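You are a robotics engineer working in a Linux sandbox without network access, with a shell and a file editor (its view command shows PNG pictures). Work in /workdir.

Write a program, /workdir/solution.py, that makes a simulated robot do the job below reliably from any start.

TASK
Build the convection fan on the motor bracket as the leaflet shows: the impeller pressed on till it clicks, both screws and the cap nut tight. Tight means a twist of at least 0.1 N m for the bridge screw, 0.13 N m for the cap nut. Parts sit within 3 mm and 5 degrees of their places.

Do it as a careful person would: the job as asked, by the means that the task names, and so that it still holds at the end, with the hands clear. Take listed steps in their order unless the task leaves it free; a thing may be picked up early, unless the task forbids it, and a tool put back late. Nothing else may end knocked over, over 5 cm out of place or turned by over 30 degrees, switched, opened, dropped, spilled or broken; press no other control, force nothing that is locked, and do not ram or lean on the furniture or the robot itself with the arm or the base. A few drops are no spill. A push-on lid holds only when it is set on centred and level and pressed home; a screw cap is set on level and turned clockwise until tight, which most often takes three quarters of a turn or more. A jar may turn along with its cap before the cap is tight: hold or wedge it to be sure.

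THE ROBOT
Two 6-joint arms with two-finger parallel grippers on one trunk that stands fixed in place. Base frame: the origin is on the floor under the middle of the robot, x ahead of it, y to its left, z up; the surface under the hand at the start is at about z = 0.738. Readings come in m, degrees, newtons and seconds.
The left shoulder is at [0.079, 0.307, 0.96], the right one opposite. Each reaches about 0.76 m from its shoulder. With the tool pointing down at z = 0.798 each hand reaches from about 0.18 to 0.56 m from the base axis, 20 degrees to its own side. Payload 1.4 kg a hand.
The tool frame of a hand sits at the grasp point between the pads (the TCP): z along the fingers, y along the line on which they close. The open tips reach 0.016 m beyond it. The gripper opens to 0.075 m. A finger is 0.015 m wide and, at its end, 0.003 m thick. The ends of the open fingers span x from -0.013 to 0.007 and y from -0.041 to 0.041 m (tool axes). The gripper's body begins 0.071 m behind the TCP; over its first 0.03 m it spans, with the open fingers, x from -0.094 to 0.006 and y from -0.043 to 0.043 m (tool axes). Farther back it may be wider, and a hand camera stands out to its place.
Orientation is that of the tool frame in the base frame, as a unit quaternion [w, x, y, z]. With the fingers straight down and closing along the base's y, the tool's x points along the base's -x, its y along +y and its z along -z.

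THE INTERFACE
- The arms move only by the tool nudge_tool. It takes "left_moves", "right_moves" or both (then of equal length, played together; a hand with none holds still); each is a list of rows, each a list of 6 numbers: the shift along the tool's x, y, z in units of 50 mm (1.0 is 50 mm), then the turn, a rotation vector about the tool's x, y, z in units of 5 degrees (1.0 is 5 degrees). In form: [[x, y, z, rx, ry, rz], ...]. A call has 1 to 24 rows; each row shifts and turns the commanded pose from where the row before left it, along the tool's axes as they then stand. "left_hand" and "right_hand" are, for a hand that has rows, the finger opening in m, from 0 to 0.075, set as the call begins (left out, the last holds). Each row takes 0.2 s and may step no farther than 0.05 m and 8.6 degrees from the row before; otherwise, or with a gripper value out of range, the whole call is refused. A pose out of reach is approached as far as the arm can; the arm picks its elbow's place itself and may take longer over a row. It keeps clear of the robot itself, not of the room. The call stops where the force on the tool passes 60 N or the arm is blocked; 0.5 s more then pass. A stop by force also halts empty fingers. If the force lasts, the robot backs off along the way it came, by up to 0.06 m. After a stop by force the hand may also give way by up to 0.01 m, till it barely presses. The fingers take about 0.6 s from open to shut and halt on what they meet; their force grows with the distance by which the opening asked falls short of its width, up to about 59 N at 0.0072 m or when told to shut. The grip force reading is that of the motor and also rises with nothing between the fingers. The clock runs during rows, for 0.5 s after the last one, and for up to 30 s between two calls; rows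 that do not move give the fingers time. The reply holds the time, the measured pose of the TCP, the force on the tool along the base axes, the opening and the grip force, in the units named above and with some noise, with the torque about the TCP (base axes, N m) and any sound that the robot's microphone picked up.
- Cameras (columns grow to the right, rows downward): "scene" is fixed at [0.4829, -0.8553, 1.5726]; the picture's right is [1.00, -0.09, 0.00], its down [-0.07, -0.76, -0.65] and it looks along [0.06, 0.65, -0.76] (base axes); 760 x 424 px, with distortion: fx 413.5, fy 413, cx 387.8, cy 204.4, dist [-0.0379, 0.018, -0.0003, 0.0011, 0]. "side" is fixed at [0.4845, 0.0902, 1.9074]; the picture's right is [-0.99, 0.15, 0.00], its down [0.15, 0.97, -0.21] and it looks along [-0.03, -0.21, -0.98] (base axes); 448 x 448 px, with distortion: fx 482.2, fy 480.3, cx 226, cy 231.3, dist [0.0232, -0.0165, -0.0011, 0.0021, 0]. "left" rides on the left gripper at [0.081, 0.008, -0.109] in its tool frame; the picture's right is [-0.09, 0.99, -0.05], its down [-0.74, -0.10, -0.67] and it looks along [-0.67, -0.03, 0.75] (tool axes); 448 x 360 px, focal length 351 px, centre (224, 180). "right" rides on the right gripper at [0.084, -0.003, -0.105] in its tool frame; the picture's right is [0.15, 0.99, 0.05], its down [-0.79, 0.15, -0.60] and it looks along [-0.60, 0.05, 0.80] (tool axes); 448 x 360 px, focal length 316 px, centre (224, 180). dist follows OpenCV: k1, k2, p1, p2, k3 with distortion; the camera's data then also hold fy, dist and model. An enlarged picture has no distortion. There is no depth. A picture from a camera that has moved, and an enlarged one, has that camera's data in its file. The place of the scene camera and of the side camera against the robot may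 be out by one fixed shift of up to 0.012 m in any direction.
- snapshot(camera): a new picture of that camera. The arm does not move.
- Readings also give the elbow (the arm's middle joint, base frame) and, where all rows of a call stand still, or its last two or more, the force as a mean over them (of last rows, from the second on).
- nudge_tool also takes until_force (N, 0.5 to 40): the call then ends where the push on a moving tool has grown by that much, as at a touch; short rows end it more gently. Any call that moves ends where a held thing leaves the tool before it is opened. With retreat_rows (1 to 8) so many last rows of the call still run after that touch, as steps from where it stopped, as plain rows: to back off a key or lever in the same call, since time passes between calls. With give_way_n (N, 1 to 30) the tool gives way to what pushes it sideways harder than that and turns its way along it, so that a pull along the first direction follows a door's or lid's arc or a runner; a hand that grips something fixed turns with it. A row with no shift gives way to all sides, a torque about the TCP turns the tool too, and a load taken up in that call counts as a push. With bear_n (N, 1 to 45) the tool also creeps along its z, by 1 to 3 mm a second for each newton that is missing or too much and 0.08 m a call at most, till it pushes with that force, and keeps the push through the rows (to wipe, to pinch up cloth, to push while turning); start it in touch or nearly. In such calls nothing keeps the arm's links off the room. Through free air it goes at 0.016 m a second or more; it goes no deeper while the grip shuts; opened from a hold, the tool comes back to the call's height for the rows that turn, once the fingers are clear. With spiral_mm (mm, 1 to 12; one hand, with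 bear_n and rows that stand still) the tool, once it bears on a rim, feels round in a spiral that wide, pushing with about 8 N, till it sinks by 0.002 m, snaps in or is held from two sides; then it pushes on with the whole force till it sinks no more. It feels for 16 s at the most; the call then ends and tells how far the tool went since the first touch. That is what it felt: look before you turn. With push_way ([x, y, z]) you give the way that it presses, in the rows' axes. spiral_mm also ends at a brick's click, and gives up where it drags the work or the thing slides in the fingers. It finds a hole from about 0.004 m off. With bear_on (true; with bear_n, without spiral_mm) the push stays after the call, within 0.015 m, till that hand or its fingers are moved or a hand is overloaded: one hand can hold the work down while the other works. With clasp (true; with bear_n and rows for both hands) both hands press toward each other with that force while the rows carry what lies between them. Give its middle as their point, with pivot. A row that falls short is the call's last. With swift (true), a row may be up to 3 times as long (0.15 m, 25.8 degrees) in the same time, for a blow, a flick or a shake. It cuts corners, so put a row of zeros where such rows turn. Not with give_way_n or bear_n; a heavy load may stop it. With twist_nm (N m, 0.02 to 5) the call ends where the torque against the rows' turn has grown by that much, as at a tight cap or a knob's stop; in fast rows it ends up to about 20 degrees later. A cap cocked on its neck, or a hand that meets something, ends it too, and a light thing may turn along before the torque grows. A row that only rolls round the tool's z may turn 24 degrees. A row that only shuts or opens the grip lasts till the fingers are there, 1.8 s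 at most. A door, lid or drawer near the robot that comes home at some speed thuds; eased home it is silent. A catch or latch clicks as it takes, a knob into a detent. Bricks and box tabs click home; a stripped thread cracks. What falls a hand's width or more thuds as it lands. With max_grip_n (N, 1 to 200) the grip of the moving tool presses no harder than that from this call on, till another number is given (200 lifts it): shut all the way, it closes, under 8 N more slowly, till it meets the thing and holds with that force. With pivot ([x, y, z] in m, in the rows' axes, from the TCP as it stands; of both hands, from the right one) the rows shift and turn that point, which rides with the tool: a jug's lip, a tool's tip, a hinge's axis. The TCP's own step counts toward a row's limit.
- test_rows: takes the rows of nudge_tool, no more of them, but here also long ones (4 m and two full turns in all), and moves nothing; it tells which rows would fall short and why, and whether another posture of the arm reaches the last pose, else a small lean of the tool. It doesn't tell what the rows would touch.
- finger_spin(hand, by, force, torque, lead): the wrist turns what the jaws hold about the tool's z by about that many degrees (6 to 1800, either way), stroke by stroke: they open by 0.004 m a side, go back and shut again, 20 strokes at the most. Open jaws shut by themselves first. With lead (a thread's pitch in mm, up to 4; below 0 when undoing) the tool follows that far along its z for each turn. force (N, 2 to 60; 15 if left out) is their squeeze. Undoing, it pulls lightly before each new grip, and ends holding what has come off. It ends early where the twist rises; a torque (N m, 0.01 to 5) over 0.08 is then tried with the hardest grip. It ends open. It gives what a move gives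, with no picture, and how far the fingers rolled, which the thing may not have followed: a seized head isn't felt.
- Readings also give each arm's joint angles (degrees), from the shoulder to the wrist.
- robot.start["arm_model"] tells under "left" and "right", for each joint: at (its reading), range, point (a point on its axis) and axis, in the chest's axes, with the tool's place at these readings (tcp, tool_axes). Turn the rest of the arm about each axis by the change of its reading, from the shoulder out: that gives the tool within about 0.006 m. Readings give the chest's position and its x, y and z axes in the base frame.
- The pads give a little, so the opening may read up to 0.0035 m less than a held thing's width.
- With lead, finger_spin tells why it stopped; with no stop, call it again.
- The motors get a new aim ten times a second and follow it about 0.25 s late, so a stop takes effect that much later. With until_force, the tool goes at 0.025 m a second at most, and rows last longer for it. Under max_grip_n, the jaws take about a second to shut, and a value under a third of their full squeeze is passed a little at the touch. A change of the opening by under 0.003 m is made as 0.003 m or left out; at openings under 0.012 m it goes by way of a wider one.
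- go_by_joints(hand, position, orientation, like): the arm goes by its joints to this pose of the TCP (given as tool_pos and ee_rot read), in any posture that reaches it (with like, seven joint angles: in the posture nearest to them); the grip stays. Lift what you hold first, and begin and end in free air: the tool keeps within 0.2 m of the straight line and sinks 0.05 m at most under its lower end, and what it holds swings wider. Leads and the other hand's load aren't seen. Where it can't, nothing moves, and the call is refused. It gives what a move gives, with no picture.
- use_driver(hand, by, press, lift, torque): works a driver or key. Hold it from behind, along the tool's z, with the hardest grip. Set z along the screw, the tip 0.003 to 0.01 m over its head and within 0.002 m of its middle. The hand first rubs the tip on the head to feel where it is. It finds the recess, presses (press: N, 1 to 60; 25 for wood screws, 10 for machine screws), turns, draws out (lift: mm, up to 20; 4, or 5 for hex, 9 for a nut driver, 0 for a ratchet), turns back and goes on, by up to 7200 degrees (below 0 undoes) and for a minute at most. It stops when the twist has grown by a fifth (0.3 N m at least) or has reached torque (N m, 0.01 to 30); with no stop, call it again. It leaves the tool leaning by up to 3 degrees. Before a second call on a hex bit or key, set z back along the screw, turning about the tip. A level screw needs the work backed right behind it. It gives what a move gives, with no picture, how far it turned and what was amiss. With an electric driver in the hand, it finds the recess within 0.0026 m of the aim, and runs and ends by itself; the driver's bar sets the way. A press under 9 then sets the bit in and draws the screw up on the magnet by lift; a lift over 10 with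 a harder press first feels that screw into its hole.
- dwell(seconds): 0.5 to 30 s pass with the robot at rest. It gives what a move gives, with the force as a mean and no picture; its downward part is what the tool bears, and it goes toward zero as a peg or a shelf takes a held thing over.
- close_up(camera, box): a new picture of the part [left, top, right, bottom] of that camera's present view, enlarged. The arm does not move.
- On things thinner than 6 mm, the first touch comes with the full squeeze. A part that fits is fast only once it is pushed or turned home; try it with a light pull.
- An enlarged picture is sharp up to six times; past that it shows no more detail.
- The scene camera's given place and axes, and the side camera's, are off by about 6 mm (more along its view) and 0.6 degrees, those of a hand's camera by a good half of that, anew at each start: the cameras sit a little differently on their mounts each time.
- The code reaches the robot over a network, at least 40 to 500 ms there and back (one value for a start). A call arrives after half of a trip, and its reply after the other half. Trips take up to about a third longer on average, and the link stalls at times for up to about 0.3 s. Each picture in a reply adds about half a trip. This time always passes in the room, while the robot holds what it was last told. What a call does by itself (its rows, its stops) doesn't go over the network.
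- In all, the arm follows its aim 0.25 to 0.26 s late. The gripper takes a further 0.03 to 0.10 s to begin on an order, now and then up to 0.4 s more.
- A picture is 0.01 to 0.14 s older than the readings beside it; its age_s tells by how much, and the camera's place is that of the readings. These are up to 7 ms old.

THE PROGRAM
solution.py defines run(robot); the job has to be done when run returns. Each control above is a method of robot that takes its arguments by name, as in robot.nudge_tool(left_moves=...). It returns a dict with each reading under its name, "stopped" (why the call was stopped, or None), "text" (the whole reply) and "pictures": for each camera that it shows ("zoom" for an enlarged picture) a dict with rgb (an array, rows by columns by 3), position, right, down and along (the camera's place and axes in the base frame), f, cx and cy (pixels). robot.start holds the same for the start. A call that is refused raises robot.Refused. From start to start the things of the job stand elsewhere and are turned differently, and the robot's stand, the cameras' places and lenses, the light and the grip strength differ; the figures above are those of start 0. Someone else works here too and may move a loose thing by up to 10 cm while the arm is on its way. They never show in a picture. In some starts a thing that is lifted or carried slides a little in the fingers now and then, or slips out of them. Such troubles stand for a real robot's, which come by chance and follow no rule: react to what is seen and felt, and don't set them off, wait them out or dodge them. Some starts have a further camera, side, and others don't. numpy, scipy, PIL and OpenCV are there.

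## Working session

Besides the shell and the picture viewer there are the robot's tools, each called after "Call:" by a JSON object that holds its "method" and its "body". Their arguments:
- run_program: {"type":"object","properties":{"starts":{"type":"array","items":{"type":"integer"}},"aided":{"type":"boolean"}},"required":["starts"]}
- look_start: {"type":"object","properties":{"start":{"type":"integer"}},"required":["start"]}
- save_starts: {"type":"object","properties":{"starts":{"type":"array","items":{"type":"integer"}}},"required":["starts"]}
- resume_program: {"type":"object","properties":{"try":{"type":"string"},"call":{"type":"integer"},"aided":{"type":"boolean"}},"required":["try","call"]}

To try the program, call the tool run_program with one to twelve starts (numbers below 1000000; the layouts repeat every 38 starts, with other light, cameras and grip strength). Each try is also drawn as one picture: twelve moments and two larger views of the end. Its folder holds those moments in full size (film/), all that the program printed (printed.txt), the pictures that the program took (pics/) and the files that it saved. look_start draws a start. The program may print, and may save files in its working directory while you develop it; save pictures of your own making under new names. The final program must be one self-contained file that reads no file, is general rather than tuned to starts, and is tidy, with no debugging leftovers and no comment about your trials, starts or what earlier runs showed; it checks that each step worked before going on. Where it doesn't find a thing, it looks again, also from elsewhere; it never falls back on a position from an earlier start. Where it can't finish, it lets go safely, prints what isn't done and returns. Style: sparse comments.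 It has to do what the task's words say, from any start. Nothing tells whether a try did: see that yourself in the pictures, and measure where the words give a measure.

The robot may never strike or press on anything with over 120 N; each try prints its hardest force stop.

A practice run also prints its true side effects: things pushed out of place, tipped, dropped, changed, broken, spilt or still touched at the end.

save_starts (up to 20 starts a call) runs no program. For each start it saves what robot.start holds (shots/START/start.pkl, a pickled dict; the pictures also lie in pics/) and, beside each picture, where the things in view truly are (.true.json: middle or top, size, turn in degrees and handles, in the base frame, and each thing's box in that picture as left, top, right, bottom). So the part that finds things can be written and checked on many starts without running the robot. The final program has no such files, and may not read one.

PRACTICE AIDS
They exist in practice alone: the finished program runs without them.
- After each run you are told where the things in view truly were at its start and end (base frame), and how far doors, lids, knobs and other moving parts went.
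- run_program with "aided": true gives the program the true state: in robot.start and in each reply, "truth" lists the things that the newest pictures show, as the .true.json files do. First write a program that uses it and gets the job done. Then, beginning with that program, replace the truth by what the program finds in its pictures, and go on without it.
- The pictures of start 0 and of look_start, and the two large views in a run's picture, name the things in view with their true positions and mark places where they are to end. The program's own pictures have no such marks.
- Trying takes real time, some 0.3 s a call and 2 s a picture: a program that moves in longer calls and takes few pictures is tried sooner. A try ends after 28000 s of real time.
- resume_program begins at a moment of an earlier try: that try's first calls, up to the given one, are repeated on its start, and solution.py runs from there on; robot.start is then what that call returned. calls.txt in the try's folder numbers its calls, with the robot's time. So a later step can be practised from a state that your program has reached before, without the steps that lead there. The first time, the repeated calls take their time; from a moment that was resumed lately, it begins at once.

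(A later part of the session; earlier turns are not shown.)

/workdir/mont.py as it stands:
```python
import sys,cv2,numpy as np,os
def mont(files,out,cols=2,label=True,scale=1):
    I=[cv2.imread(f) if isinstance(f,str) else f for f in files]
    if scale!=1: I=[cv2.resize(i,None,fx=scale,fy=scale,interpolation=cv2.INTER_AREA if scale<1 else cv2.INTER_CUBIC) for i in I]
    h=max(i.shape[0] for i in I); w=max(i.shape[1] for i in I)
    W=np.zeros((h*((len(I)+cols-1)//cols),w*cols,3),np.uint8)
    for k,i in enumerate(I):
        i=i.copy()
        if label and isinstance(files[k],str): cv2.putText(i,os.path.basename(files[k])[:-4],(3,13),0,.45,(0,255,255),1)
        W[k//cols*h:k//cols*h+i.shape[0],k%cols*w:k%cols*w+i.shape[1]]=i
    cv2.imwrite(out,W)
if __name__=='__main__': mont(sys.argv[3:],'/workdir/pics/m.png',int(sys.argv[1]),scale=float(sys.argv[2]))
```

Call:
{"method": "run_program", "body": {"starts": [3], "aided": true}}

```text
start 3: the program ran to its end; ended at 72 s after 37 calls; force stops 0; side effects: none; picture: runs/015_start3/film.png
truly, at the start (base frame, m): motor bracket middle [0.495, -0.157, 0.765], turned 21.0 degrees; long spacer middle [0.339, -0.292, 0.744], turned -108.0 degrees; short spacer middle [0.603, 0.25, 0.742], turned -43.0 degrees; long spacer middle [0.443, -0.32, 0.744], turned 149.0 degrees; short spacer middle [0.348, -0.115, 0.742], turned -149.0 degrees; motor rotor middle [0.564, -0.338, 0.796], turned 142.0 degrees; motor stator middle [0.456, 0.006, 0.751], turned 174.0 degrees; thrust bush middle [0.471, 0.074, 0.742], turned 174.0 degrees; bearing bridge middle [0.324, -0.208, 0.741], turned -29.0 degrees; cooling disc middle [0.321, -0.35, 0.742], turned -53.0 degrees; shaft collar middle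 [0.248, -0.306, 0.742], turned 117.0 degrees; fiber washer middle [0.497, -0.311, 0.75], turned 84.0 degrees; bridge screw middle [0.296, -0.114, 0.74], turned -9.0 degrees; bridge screw middle [0.522, 0.117, 0.74], turned 119.0 degrees; fan impeller middle [0.466, -0.486, 0.745], turned -53.0 degrees; cap nut middle [0.301, -0.087, 0.745], turned 114.0 degrees
truly, at the end (base frame, m): motor bracket middle [0.495, -0.157, 0.765], turned 21.0 degrees; long spacer middle [0.339, -0.292, 0.744], turned -108.0 degrees; short spacer middle [0.603, 0.25, 0.742], turned -43.0 degrees; long spacer middle [0.443, -0.32, 0.744], turned 149.0 degrees; short spacer middle [0.348, -0.115, 0.742], turned -149.0 degrees; motor rotor middle [0.564, -0.338, 0.796], turned 142.0 degrees; motor stator middle [0.456, 0.006, 0.751], turned 174.0 degrees; thrust bush middle [0.471, 0.074, 0.742], turned 174.0 degrees; bearing bridge middle [0.324, -0.208, 0.741], turned -29.0 degrees; cooling disc middle [0.321, -0.35, 0.742], turned -53.0 degrees; shaft collar middle [0.248, -0.306, 0.742], turned 117.0 degrees; fiber washer middle [0.497, -0.311, 0.75], turned 84.0 degrees; bridge screw middle [0.296, -0.114, 0.74], turned -9.0 degrees; bridge screw middle [0.522, 0.117, 0.74], turned 119.0 degrees; fan impeller middle [0.466, -0.486, 0.745], turned -53.0 degrees; cap nut middle [0.301, -0.087, 0.745], turned 114.0 degrees
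```

```bash
cd /workdir && D=$(ls -d runs/* | tail -1); grep -v "fit " $D/log.txt | cut -c1-220; python3 mont.py 4 1 $(ls $D/p_*.png | sort -V) runs/014_start3/p_rotor_27.png
```

```text
#18   REPLY nudge_tool None ["right hand out of reach, approached as far as the arm can: row 10 (row 10: the arm would meet the robot's body; short by 0.003 m and 3.0 degrees)"]
#22 skip
#37 real 43.56966853141785 cpu 0.906149063
```

View /workdir/pics/m.png

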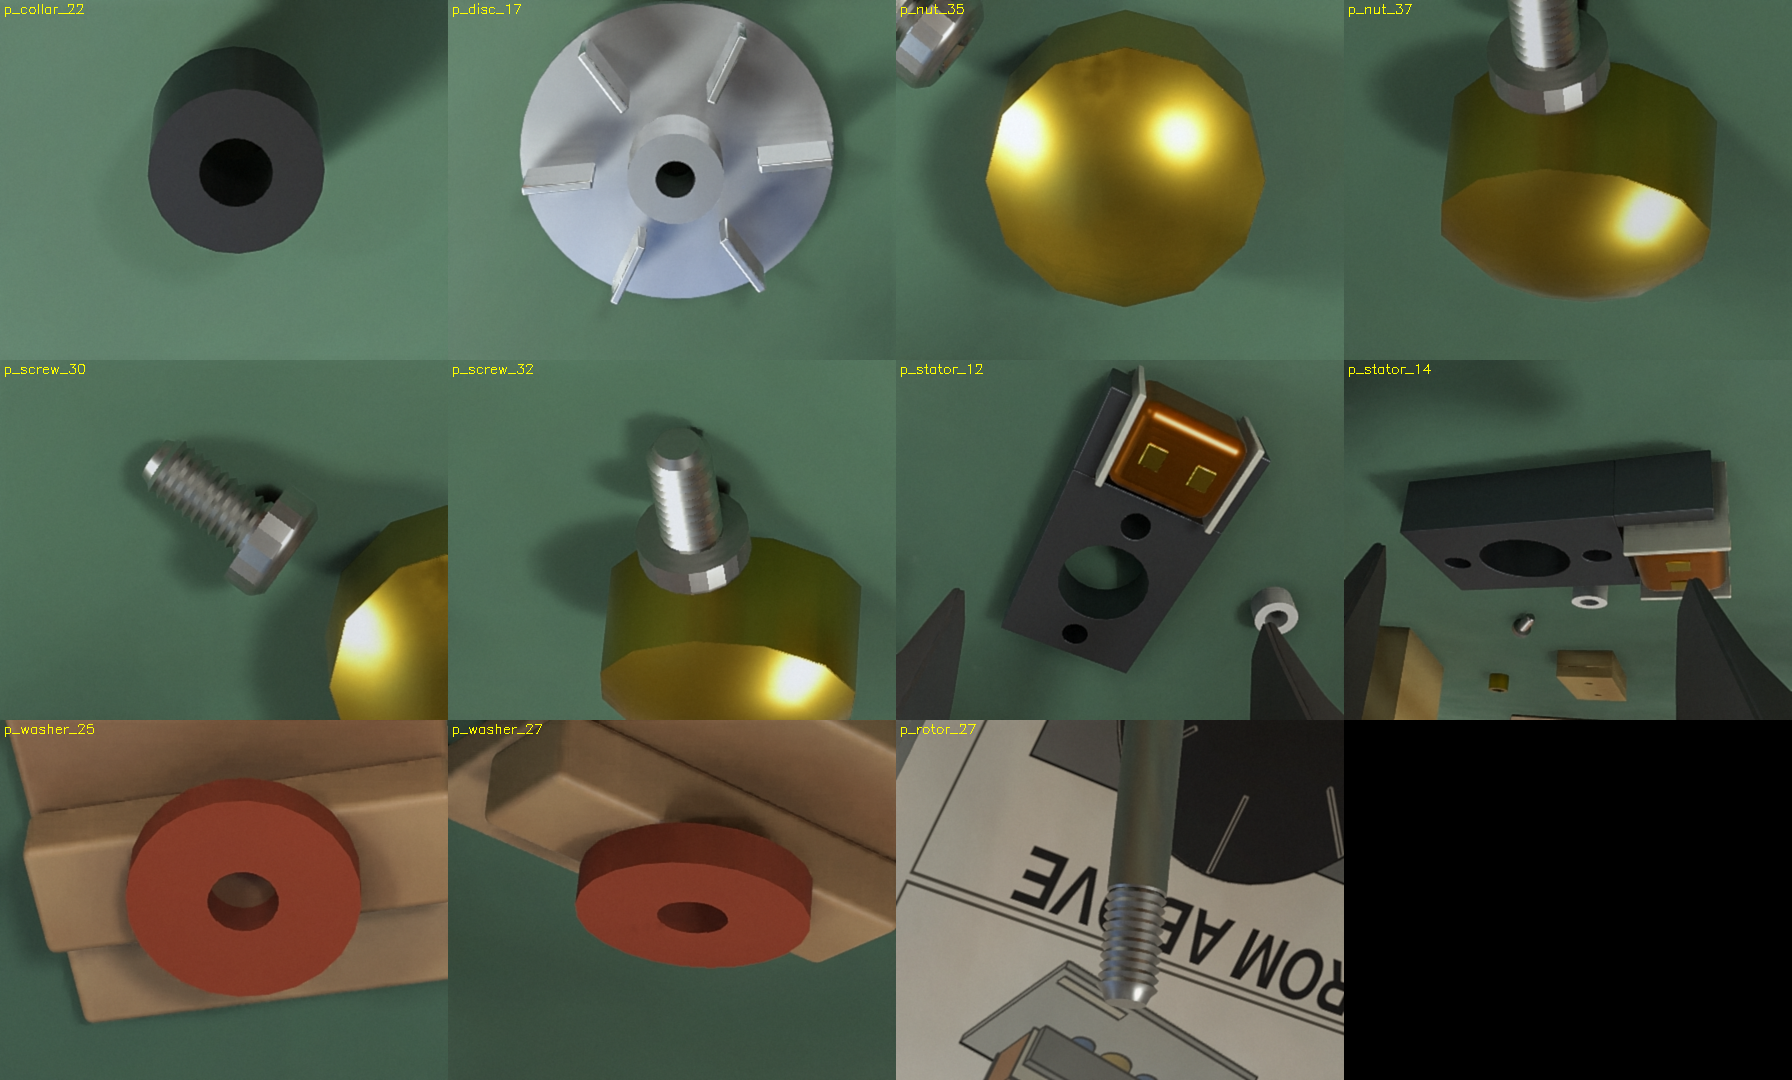

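```bash
cd /workdir && ls && ls src dev runs && wc -l src/* dev/* && cat build.sh && cat src/a_geom.py src/b_shapes.py src/c_parts.py
```

```text
__pycache__
build.sh
dev
mont.py
pics
runs
shots
show.py
solution.py
src
start0
dev:
base0.py
base1.py
cal.py
cal2.py
core.py
debug.py
dims.py
dims2.py
e1.py
e2.py
e3.py
e4.py
e5.py
e6.py
e7.py
e8.py
lib.py
vis0.py

runs:
001_start0
003_start2
004_start2
005_start0
006_start5
007_start5
008_start1
009_start14
010_start14
010_start3
010_start8
011_start0
012_start3
013_start14
014_start3
015_start3

src:
a_geom.py
b_shapes.py
c_parts.py
d_vision.py
e_belief.py
f_arm.py
g_world.py
   133 src/a_geom.py
   108 src/b_shapes.py
    42 src/c_parts.py
   154 src/d_vision.py
    92 src/e_belief.py
   164 src/f_arm.py
    94 src/g_world.py
    38 dev/base0.py
    82 dev/base1.py
    42 dev/cal.py
    33 dev/cal2.py
   787 dev/core.py
    63 dev/debug.py
    24 dev/dims.py
    46 dev/dims2.py
    18 dev/e1.py
    27 dev/e2.py
    33 dev/e3.py
    31 dev/e4.py
    33 dev/e5.py
    29 dev/e6.py
    32 dev/e7.py
    30 dev/e8.py
   850 dev/lib.py
    98 dev/vis0.py
  3083 total
#!/bin/bash
cd /workdir; cat src/*.py > dev/core.py; cat dev/core.py dev/debug.py > dev/lib.py
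if [ -n "$1" ]; then cat dev/lib.py "$@" > solution.py; else cp dev/core.py solution.py; fi
python3 -m py_compile solution.py
"""Builds the convection fan. Lengths are in metres, except the part drawings, which are in millimetres."""
import itertools

import cv2
import numpy as np
from numpy.linalg import inv, norm, solve
from scipy.spatial import ConvexHull, cKDTree
from scipy.spatial.transform import Rotation

MM = 1e-3
DEG = np.pi / 180
UP = np.array([0.0, 0.0, 1.0])


class Trouble(Exception):
    """A step did not work out."""


# ---------------------------------------------------------------- geometry

def rot(vector):
    return cv2.Rodrigues(np.array(vector, float))[0]


def pose(place=(0, 0, 0), axes=None):
    T = np.eye(4)
    T[:3, 3] = place
    if axes is not None:
        T[:3, :3] = axes
    return T


def yawed(angle, place=(0, 0, 0)):
    return pose(place, rot(UP * angle))


def yaw_of(T):
    return np.arctan2(T[1, 0], T[0, 0])


def bearing(vector):
    return np.arctan2(vector[1], vector[0])


def wrap(angle, period=2 * np.pi):
    return (angle + period / 2) % period - period / 2


def apply(T, points):
    return np.asarray(points, float) @ T[:3, :3].T + T[:3, 3]


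def twist(x):
    return pose(x[:3], rot(x[3:]))


def untwist(T):
    w = np.array([T[2, 1] - T[1, 2], T[0, 2] - T[2, 0], T[1, 0] - T[0, 1]]) / 2
    if T[0, 0] + T[1, 1] + T[2, 2] < 2.9999:
        w = Rotation.from_matrix(T[:3, :3]).as_rotvec()
    return np.concatenate([T[:3, 3], w])


def angle_between(a, b):
    return np.arctan2(norm(np.cross(a, b)), np.dot(a, b))


def swing(a, b):
    """The least rotation that takes direction a to direction b."""
    axis = np.cross(a, b)
    return rot(axis / max(norm(axis), 1e-12) * angle_between(a, b))


def between(A, B, share):
    turn = untwist(inv(A) @ B)[3:]
    return pose(A[:3, 3] + share * (B[:3, 3] - A[:3, 3]), A[:3, :3] @ rot(turn * share))


def hand_axes(heading, tilt=0.0, lean=0.0):
    """Fingers down, then tilted toward the heading and leant to its side."""
    return rot(UP * heading) @ rot([lean, 0, 0]) @ rot([0, -tilt, 0]) @ np.diag([-1.0, 1.0, -1.0])


# ---------------------------------------------------------------- kinematics

JOINT_AXES = np.array([[0, 0, 1], [0, 1, 0], [0, 1, 0], [0, 1, 0], [0, 0, -1], [1, 0, 0]], float)
LINKS = np.array([[0.02, 0, 0], [0, 0, 0.264], [0.245, 0, 0.06], [0.074, 0, 0], [0, 0, 0], [0.1663, 0, -0.044]])
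FLANGE = np.array([[0, 0, 1], [0, 1, 0], [-1, 0, 0]], float)
LOWEST = np.array([-100, -60, -69, -85, -84, -115]) * DEG
HIGHEST = np.array([100, 110, 80, 85, 84, 115]) * DEG


def chain(q, base):
    """The joints' places and axes, and the tool's pose."""
    p, R, places, axes = base, np.eye(3), [], []
    for axis, link, angle in zip(JOINT_AXES, LINKS, q):
        places.append(p)
        axes.append(R @ axis)
        R = R @ rot(axis * angle)
        p = p + R @ link
    return np.array(places), np.array(axes), pose(p, R @ FLANGE)


def forward(q, base):
    return chain(q, base)[2]


def jacobian(q, base, point=(0, 0, 0)):
    places, axes, T = chain(q, base)
    return np.vstack([np.cross(axes, apply(T, point) - places).T, axes.T])


def inverse(T, base):
    R = T[:3, :3] @ FLANGE.T
    wrist = T[:3, 3] - R @ LINKS[5] - base
    q1 = bearing(wrist)
    M = rot(-UP * q1) @ R
    pitch, q5 = np.arctan2(-M[2, 0], M[0, 0]), -np.arcsin(np.clip(M[1, 0], -1, 1))
    q6 = np.arctan2(-M[1, 2], M[1, 1])
    r = np.hypot(wrist[0], wrist[1]) - LINKS[0, 0] - LINKS[3, 0] * np.cos(pitch)
    z = wrist[2] + LINKS[3, 0] * np.sin(pitch)
    a, b = LINKS[1, 2], np.hypot(LINKS[2, 0], LINKS[2, 2])
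    bend = np.arccos(min(1.0, max(-1.0, (r * r + z * z - a * a - b * b) / (2 * a * b))))
    q2 = np.arctan2(r, z) - np.arctan2(b * np.sin(bend), a + b * np.cos(bend))
    q3 = bend - np.arctan2(LINKS[2, 0], LINKS[2, 2])
    return np.array([q1, q2, q3, pitch - q2 - q3, q5, q6])


def slack(q):
    """How far the nearest joint is from its end."""
    return min((q - LOWEST).min(), (HIGHEST - q).min())


# ---------------------------------------------------------------- shapes

def spread(length, gap, least, most):
    n = int(np.clip(length / gap, least, most))
    return (np.arange(n) + 0.5) / max(n, 1)


class Lines:
    """Straight edges that hide nothing."""
    solid, tone = False, None

    def __init__(self, pairs):
        self.pairs = np.array(pairs, float) * MM

    def edges(self, eye, gap):
        points, ways = [], []
        for a, b in self.pairs:
            length = norm(b - a)
            share = spread(length, gap, 0, 24)[:, None]
            points.append(a + share * (b - a))
            ways.append(0 * share + (b - a) / length)
        return np.vstack(points), np.vstack(ways)


class Hull:
    """A convex solid round some corners."""

    def __init__(self, corners):
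        self.corners = np.array(corners, float) * MM
        self.planes = np.unique(ConvexHull(self.corners).equations.round(9), axis=0)

    def distance(self, points):
        return (self.planes[:, :3] @ points.T + self.planes[:, 3:]).max(0)

    def hides(self, eye, points, margin):
        rate = (points - eye) @ self.planes[:, :3].T + 1e-15
        t = (margin - self.planes[:, 3] - self.planes[:, :3] @ eye) / rate
        return np.where(rate < 0, t, 0).max(1) < np.where(rate > 0, t, 1).min(1).clip(max=1)


class Box(Hull, Lines):
    solid = True

    def __init__(self, xs, ys, zs, tone=None, turn=0.0):
        corners = np.array(list(itertools.product(xs, ys, zs)), float) @ rot(UP * turn).T
        Hull.__init__(self, corners)
        Lines.__init__(self, [corners[[i, i | bit]] for i in range(8) for bit in (1, 2, 4) if not i & bit])
        self.tone = tone

    def skin(self, gap):
        sides = self.corners[[4, 2, 1]] - self.corners[0]
        grid = np.array(list(itertools.product(*(np.linspace(0, 1, int(norm(s) / gap) + 2) for s in sides))))
        return self.corners[0] + grid[((grid == 0) | (grid == 1)).any(1)] @ sides


class Round:
    """An upright cylinder; without height, a mere circle."""

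    def __init__(self, radius, zs, tone=None, x=0.0, bore=0.0):
        self.radius, self.bore, self.tone = radius * MM, bore * MM, tone
        self.low, self.high = np.broadcast_to(zs, 2) * MM
        self.centre = np.array([x * MM, 0, 0])
        self.solid = self.high > self.low

    def circle(self, radius, z, gap):
        a = spread(2 * np.pi * radius, gap, 8, 56) * 2 * np.pi
        out = np.column_stack([np.cos(a), np.sin(a), 0 * a])
        return self.centre + radius * out + UP * z, out[:, [1, 0, 2]] * [-1, 1, 0]

    def edges(self, eye, gap):
        parts = [self.circle(r, self.high, gap) for r in (self.radius, self.bore) if r]
        offset = eye - self.centre
        if self.solid and norm(offset[:2]) > self.radius:
            parts.append(self.circle(self.radius, self.low, gap))
            seen = (self.high - self.low) * norm(offset[:2]) / norm(offset)
            z = self.low + spread(seen, gap, 0, 20)[:, None] * (self.high - self.low)
            for side in (1, -1):
                a = bearing(offset) + side * np.arccos(self.radius / norm(offset[:2]))
                parts.append((self.centre + self.radius * np.array([np.cos(a), np.sin(a), 0]) + z * UP, 0 * z + UP))
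        return np.vstack([p[0] for p in parts]), np.vstack([p[1] for p in parts])

    def hides(self, eye, points, margin):
        ray, e = points - eye, (eye - self.centre)[:2]
        a, b = (ray[:, :2] ** 2).sum(1) + 1e-15, ray[:, :2] @ e
        half = np.sqrt(np.maximum(b * b - a * (e @ e - (self.radius + margin) ** 2), 0))
        ends = np.sort((np.array([[self.low - margin], [self.high + margin]]) - eye[2]) / (ray[:, 2] + 1e-15), 0)
        enter, leave = np.maximum((-b - half) / a, ends[0]).clip(0), np.minimum((-b + half) / a, ends[1]).clip(max=1)
        half = np.sqrt(np.maximum(b * b - a * (e @ e - self.bore ** 2), 0))
        return (enter < leave) & ((enter < (-b - half) / a) | (leave > (-b + half) / a))

    def skin(self, gap):
        rings = [(self.radius, z) for z in np.linspace(self.low, self.high, int((self.high - self.low) / gap) + 2)]
        rings += [(r, self.high) for r in np.arange(self.radius - gap, self.bore, -gap)]
        return np.vstack([self.circle(r, z, gap)[0] for r, z in rings])


def path(*corners):
    return Lines(list(zip(corners, corners[1:])))


def patch(xs, ys, z):
    return path(*[(xs[i], ys[j], z) for i, j in ((0, 0), (0, 1), (1, 1), (1, 0), (0, 0))])


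def vanes(count, radii, half, zs, tone):
    return [Box(radii, (-half, half), zs, tone, 2 * np.pi * k / count) for k in range(count)]


# ---------------------------------------------------------------- part drawings

DRAWINGS = {
    'bracket': [Box((-79.7, 79.7), (-54.8, 54.8), (4, 7), 'grey'), patch((25, 75.2), (-48.5, -39.4), 7),
                Round(10.95, (7, 18), 'brass', bore=4.2), Round(3.95, (7, 33.8), 'brass', -55),
                Round(4.35, (7, 58), 'steel', 26, 2.55), Round(4.35, (7, 58), 'steel', -26, 2.55)],
    'rotor': [Round(4, (0, 12), 'steel'), Round(15, (12, 32), 'steel'), Round(4, (32, 60), 'steel'),
              Round(3, (60, 118), 'steel')],
    'long spacer': [Round(8, (0, 16), 'blue', bore=5.1)],
    'stator': [Box((-36, 36), (-27, 27), (0, 20), 'black'), Round(16.1, 20), Round(4.85, 20, x=26),
               Round(4.85, 20, x=-26), Box((39, 66), (-17, 17), (2, 27), 'copper'),
               Box((36, 64), (19, 27), (0, 20), 'black'), Box((36, 64), (-27, -19), (0, 20), 'black'),
               Box((37.7, 68), (17, 19), (0, 29)), Box((37.7, 68), (-19, -17), (0, 29))],
    'short spacer': [Round(8, (0, 12), 'brass', bore=5.1)],
    'bush': [Round(8, (0, 10.5), 'white', bore=4.4)],
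    'bridge': [Box((-37, 37), (-11, 11), (0, 9), 'grey'), Round(8.95, 9, 'brass', bore=4.15),
               Round(3.15, 9, x=26), Round(3.15, 9, x=-26)],
    'screw': [Round(2.5, (0, 12), 'steel'), Round(5.5, (12, 15.5), 'steel')],
    'disc': [Round(27, (0, 2), 'white'), Round(8, (2, 12), 'white', bore=3.3)] + vanes(6, (14, 26), 0.7, (2, 10), 'white'),
    'collar': [Round(8, (0, 12), 'black', bore=3.3)],
    'impeller': [Round(68, (0, 2), 'black'), Round(11.9, (2, 15), 'black', bore=3.1)] + vanes(8, (42, 67.3), 0.5, (2, 18), 'black'),
    'washer': [Round(11, (0, 4), 'red', bore=3.3)],
    'nut': [Round(13.3, (0, 13), 'brass')],
}

# A finger by height: z, the x of its back edge, its thickness.
FINGER = ((16.3, -5.1, 2.7), (1, -18.6, 5.4), (-11.1, -26.3, 7.55), (-29, -37.6, 14.85), (-44, -52, 21), (-68, -92, 24))
FRONT = 6


def finger_lines(width):
    half = width / MM / 2
    return [path(*[(back, side * half, z) for z, back, _ in FINGER[3::-1]], (FRONT, side * half, FINGER[0][0]),
                 *[(FRONT, side * (half + thick), z) for z, _, thick in FINGER[:5]]) for side in (1, -1)]


FINGER_HULLS = [Hull([(x, y, z) for z, back, thick in rows for x in (FRONT, back) for y in (0, thick)])
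                for rows in (FINGER[:3], FINGER[2:5], FINGER[4:])]
HAND_HULLS = [Box((-94, 6), (-45, 45), (-92, -68)), Box((-92, -14), (-30, 30), (-200, -92)),
              Box((-118, -60), (-30, 30), (-200, -135))]
```

```bash
cd /workdir && cat src/d_vision.py src/e_belief.py
```

```text
# ---------------------------------------------------------------- pictures

class View:
    """A picture, freed of distortion, and the frame of the camera that took it."""

    def __init__(self, picture, frame):
        self.frame, self.f = frame, picture['f']
        self.centre = np.array([picture['cx'], picture['cy']]) - 0.5
        self.rgb = np.asarray(picture['rgb'], np.uint8)
        if 'dist' in picture:
            ideal = np.array([[self.f, 0, self.centre[0]], [0, self.f, self.centre[1]], [0, 0, 1]])
            lens = ideal.copy()
            lens[1, 1] = picture.get('fy', self.f)
            self.rgb = cv2.undistort(self.rgb, lens, np.array(picture['dist'], float), None, ideal)
        self.size = np.array(self.rgb.shape[1::-1])
        self.soft = cv2.GaussianBlur(self.rgb.astype(np.float32) + 25, (0, 0), 0.7)
        self.maps = {}

    def pixels(self, points):
        return points[..., :2] / np.maximum(points[..., 2:], 1e-3) * self.f + self.centre

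    def inside(self, pixels, border=3):
        return ((pixels > border) & (pixels < self.size - 1 - border)).all(-1)

    def project(self, T, points, ways):
        """Pixels and normals of edge points."""
        u = self.pixels(apply(T, points))
        t = self.pixels(apply(T, points + ways * 1e-5)) - u
        return u, t[:, ::-1] * [1, -1] / (norm(t, axis=1)[:, None] + 1e-15)

    def nearest_edges(self, u, normals, reach):
        """For each pixel, the offset along its normal to the likeliest edge, and that edge's clearness."""
        steps = np.arange(-2 * reach - 2, 2 * reach + 3) * 0.5
        line = u[:, None] + steps[None, :, None] * normals[:, None]
        along = normals[:, None, ::-1] * [-1, 1]
        colour = sum(cv2.remap(self.soft, (line + k * along).astype(np.float32), None, cv2.INTER_CUBIC,
                               borderMode=cv2.BORDER_REPLICATE) for k in (-2.4, -1.2, 0, 1.2, 2.4))
        slope = norm(colour[:, 2:] - colour[:, :-2], axis=2) / colour.mean((1, 2))[:, None]
        before, here, after, steps = slope[:, :-2], slope[:, 1:-1], slope[:, 2:], steps[2:-2]
        clear = ((here > before) & (here >= after)) * here ** 2 / (here ** 2 + 0.05 ** 2)
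        rows, best = np.arange(len(u)), (clear * here ** 0.25 * np.exp(-2 * (steps / reach) ** 2)).argmax(1)
        a, b, c = before[rows, best], here[rows, best], after[rows, best]
        return steps[best] + np.clip(0.25 * (a - c) / np.minimum(a - 2 * b + c, -1e-6), -0.25, 0.25), clear[rows, best]

    def edge_maps(self, shrink):
        """Eight maps of how clearly an edge with that normal runs through each pixel."""
        if shrink not in self.maps:
            image = cv2.GaussianBlur(np.log(self.soft), (0, 0), 0.5 * shrink)[::shrink, ::shrink]
            gx, gy = cv2.Sobel(image, -1, 1, 0) / 8, cv2.Sobel(image, -1, 0, 1) / 8
            xx, xy, yy = (gx * gx).sum(2), (gx * gy).sum(2), (gy * gy).sum(2)
            maps = []
            for a in np.arange(8) * np.pi / 8:
                across = xx * np.cos(a) ** 2 + xy * np.sin(2 * a) + yy * np.sin(a) ** 2
                clear = across / (across + 5 * (xx + yy - across) + 0.3 * cv2.dilate(xx + yy, None) + 0.025 ** 2)
                clear = clear.astype(np.float32)
                maps.append(cv2.GaussianBlur(clear, (0, 0), 0.8) - 0.5 * cv2.blur(clear, (15, 15)))
            self.maps[shrink] = np.array(maps)
        return self.maps[shrink]

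    def slide(self, u, normals, reach, shrink):
        """How well an outline matches at each shift up to reach: the shifts and their scores."""
        maps, n = self.edge_maps(shrink), int(np.ceil(reach / shrink))
        kinds = np.round(np.arctan2(normals[:, 1], normals[:, 0]) / np.pi * 8).astype(int) % 8
        total = np.zeros((2 * n + 1, 2 * n + 1), np.float32)
        for kind, (x, y) in zip(kinds, np.round(u / shrink).astype(int).tolist()):
            x0, y0 = max(x - n, 0), max(y - n, 0)
            piece = maps[kind, y0:max(y + n + 1, 0), x0:max(x + n + 1, 0)]
            if piece.size:
                total[y0 - y + n:y0 - y + n + piece.shape[0], x0 - x + n:x0 - x + n + piece.shape[1]] += piece
        return np.stack(np.meshgrid(*[np.arange(-n, n + 1) * shrink] * 2), -1), total / len(u)


def outline(shapes, T, gap):
    """Points and directions of the edges that a camera sees of shapes at pose T in its frame."""
    eye = inv(T)[:3, 3]
    edges = [shape.edges(eye, gap) for shape in shapes]
    points, ways = np.vstack([e[0] for e in edges]), np.vstack([e[1] for e in edges])
    keep = ~covered(shapes, eye, points, -0.03 * MM)
    return points[keep], ways[keep]


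def covered(shapes, eye, points, margin):
    hidden = np.zeros(len(points), bool)
    for shape in shapes:
        if getattr(shape, 'solid', True):
            hidden |= shape.hides(eye, points, margin)
    return hidden


def pixel_rates(view, T, points, normals):
    """How the pixels move along their normals with a twist of the thing."""
    p = apply(T, points)
    pull = np.column_stack([normals, -(normals * p[:, :2]).sum(1) / p[:, 2]]) * (view.f / p[:, 2:]) @ T[:3, :3]
    return np.hstack([pull, np.cross(points, pull)])


class Fit:
    """The pose in a camera's frame at which a drawing best matches the picture's edges, near an expected pose."""

    def __init__(self, view, shapes, T, expected, spread_, hidden, reaches):
        self.T, self.score, self.count = T, 0.0, 0
        stiff = inv(spread_ + np.eye(6) * 1e-12)
        for k, reach in enumerate(reaches):
            scale = view.f / T[2, 3]
            if k % 3 == 0:
                points, ways = outline(shapes, T, 4 / scale)
                keep = view.inside(view.pixels(apply(T, points))) & ~hidden(apply(T, points))
                points, ways, self.share = points[keep], ways[keep], keep.mean()
                if len(points) < 10:
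                    return
            u, normals = view.project(T, points, ways)
            miss, clear = view.nearest_edges(u, normals, reach)
            rates, home, x = pixel_rates(view, T, points, normals), untwist(inv(T) @ expected), np.zeros(6)
            noise = np.hypot(0.3, 0.07 * MM * scale)
            width = max(reach / 4, 1.3 * noise)
            for _ in range(4):
                weight = clear / (1 + ((miss - rates @ x) / width) ** 2) ** 1.5 / noise ** 2 / (1.5 + len(u) / 80)
                self.info, pull = rates.T @ (rates * weight[:, None]), rates.T @ (weight * miss)
                x = solve(self.info + stiff, pull + stiff @ home)
            T = T @ twist(x)
        self.T, self.pull, self.count = T, pull - self.info @ x, len(u)
        self.score = np.mean(clear * (abs(miss - rates @ x) < 0.5 + 1.2 * noise))
        self.strain = (home - x) @ stiff @ (home - x)


def match(view, shapes, expected, spread_, hidden, turns=(0.0,), tries=2):
    """Searches round the expected pose, as far as its spread allows, and gives the best Fit or None."""
    starts = []
    for turn in turns:
        T = expected @ yawed(turn)
        points, ways = outline(shapes, T, 4 * T[2, 3] / view.f)
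        middle = np.tile(points.mean(0), (2, 1))
        rates = pixel_rates(view, T, middle, np.eye(2))
        turned = np.kron(np.eye(2), rot(-UP * turn))
        own = turned @ spread_ @ turned.T
        blur = rates @ own @ rates.T + np.eye(2)
        reach = min(3.5 * np.sqrt(np.linalg.eigvalsh(blur)[1]), 200)
        u, normals = view.project(T, points, ways)
        keep = view.inside(u, -reach / 3) & ~hidden(apply(T, points))
        if keep.sum() < 10:
            continue
        shrink = int(np.clip(np.ptp(u[keep], axis=0).max() / 70, 1, max(1, min(reach / 8, 3))))
        shifts, score = view.slide(u[keep], normals[keep], reach, shrink)
        score -= 0.004 * ((shifts @ inv(blur)) * shifts).sum(-1)
        peaks = score >= cv2.dilate(score, np.ones((5, 5), np.uint8))
        for k in np.argsort(-score[peaks])[:tries]:
            step = own @ rates.T @ solve(blur, shifts[peaks][k])
            starts.append((score[peaks][k], T @ twist(step), T, own, shrink))
    starts.sort(key=lambda start: -start[0])
    fits = [Fit(view, shapes, T, home, own, hidden, (3 + 2 * shrink, 2 + 2 * shrink, 3 + shrink, 4, 3, 3))
            for score, T, home, own, shrink in starts[:tries + len(turns) // 3] if score > 0.7 * starts[0][0]]
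    return max((fit for fit in fits if fit.count), key=lambda fit: fit.score - 0.003 * fit.strain, default=None)


# ---------------------------------------------------------------- what is known

class Belief:
    """One Kalman filter over the errors of the arms, the cameras and the places of the things."""

    def __init__(self):
        self.x, self.P = np.zeros(0), np.zeros((0, 0))

    def add(self, deviations):
        slots = list(range(len(self.x), len(self.x) + len(deviations)))
        self.x, self.P = np.pad(self.x, (0, len(slots))), np.pad(self.P, (0, len(slots)))
        self.P[slots, slots] = np.square(deviations)
        return slots

    def fade(self, slots, keep, noise):
        self.x[slots] *= keep
        self.P[slots] *= keep
        self.P[:, slots] *= keep
        self.P[np.ix_(slots, slots)] += noise

    def slopes(self, quantity, slots):
        value, H = quantity(), []
        for slot in slots:
            self.x[slot] += 1e-6
            H.append((quantity() - value) / 1e-6)
            self.x[slot] -= 1e-6
        return value, np.array(H).T

    def relation(self, a, b):
        """The pose of frame b in frame a, and its covariance."""
        T, slots = inv(a.pose()) @ b.pose(), sorted(set(a.slots()) ^ set(b.slots()))
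        H = self.slopes(lambda: untwist(inv(a.pose() @ T) @ b.pose()), slots)[1]
        return T, H @ self.P[np.ix_(slots, slots)] @ H.T

    def learn(self, quantity, slots, info, pull=0.0):
        """Takes in that the quantity is about zero, with that information matrix."""
        before = self.x.copy()
        for _ in range(2):
            value, H = self.slopes(quantity, slots)
            PH = self.P[:, slots] @ H.T
            gain = PH @ inv(np.eye(len(value)) + info @ H @ PH[slots])
            self.x = before + gain @ (pull - info @ (value + H @ (before - self.x)[slots]))
        self.P -= gain @ info @ PH.T
        self.P = (self.P + self.P.T) / 2


def deviations(across, up, tilt, turn):
    return np.array([across * MM, across * MM, up * MM, tilt * DEG, tilt * DEG, turn * DEG])


class Frame:
    """A pose, known with some error, against a parent frame."""

    def __init__(self, belief, parent, T, errors):
        self.belief, self.own = belief, belief.add(np.zeros(6))
        self.fix(parent, T, errors)

    def fix(self, parent, T, errors, axes=None):
        self.parent, self.T = parent, T
        self.belief.fade(self.own, 0, 0)
        self.loosen(errors, axes)

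    def loosen(self, errors, axes=None):
        """Adds errors, given along some axes in the base frame or along the frame's own."""
        self.T = self.local()
        self.belief.x[self.own] = 0
        M = np.eye(6) if axes is None else np.kron(np.eye(2), self.pose()[:3, :3].T @ axes)
        self.belief.fade(self.own, 1, M @ np.diag(np.square(errors)) @ M.T)

    def local(self):
        return self.T @ twist(self.belief.x[self.own])

    def pose(self):
        return self.local() if self.parent is None else self.parent.pose() @ self.local()

    def place(self, point=(0, 0, 0)):
        return apply(self.pose(), point)

    def slots(self):
        return self.own + ([] if self.parent is None else self.parent.slots())


class Thing(Frame):
    def __init__(self, kind, shapes, *placing):
        super().__init__(*placing)
        self.kind, self.shapes = kind, shapes
        self.skin = np.vstack([shape.skin(5 * MM) for shape in shapes if shape.solid])
        self.middle = (self.skin.min(0) + self.skin.max(0)) / 2
        self.height = self.skin[:, 2].max()
        self.size = norm(self.skin - self.middle, axis=1).max()
```

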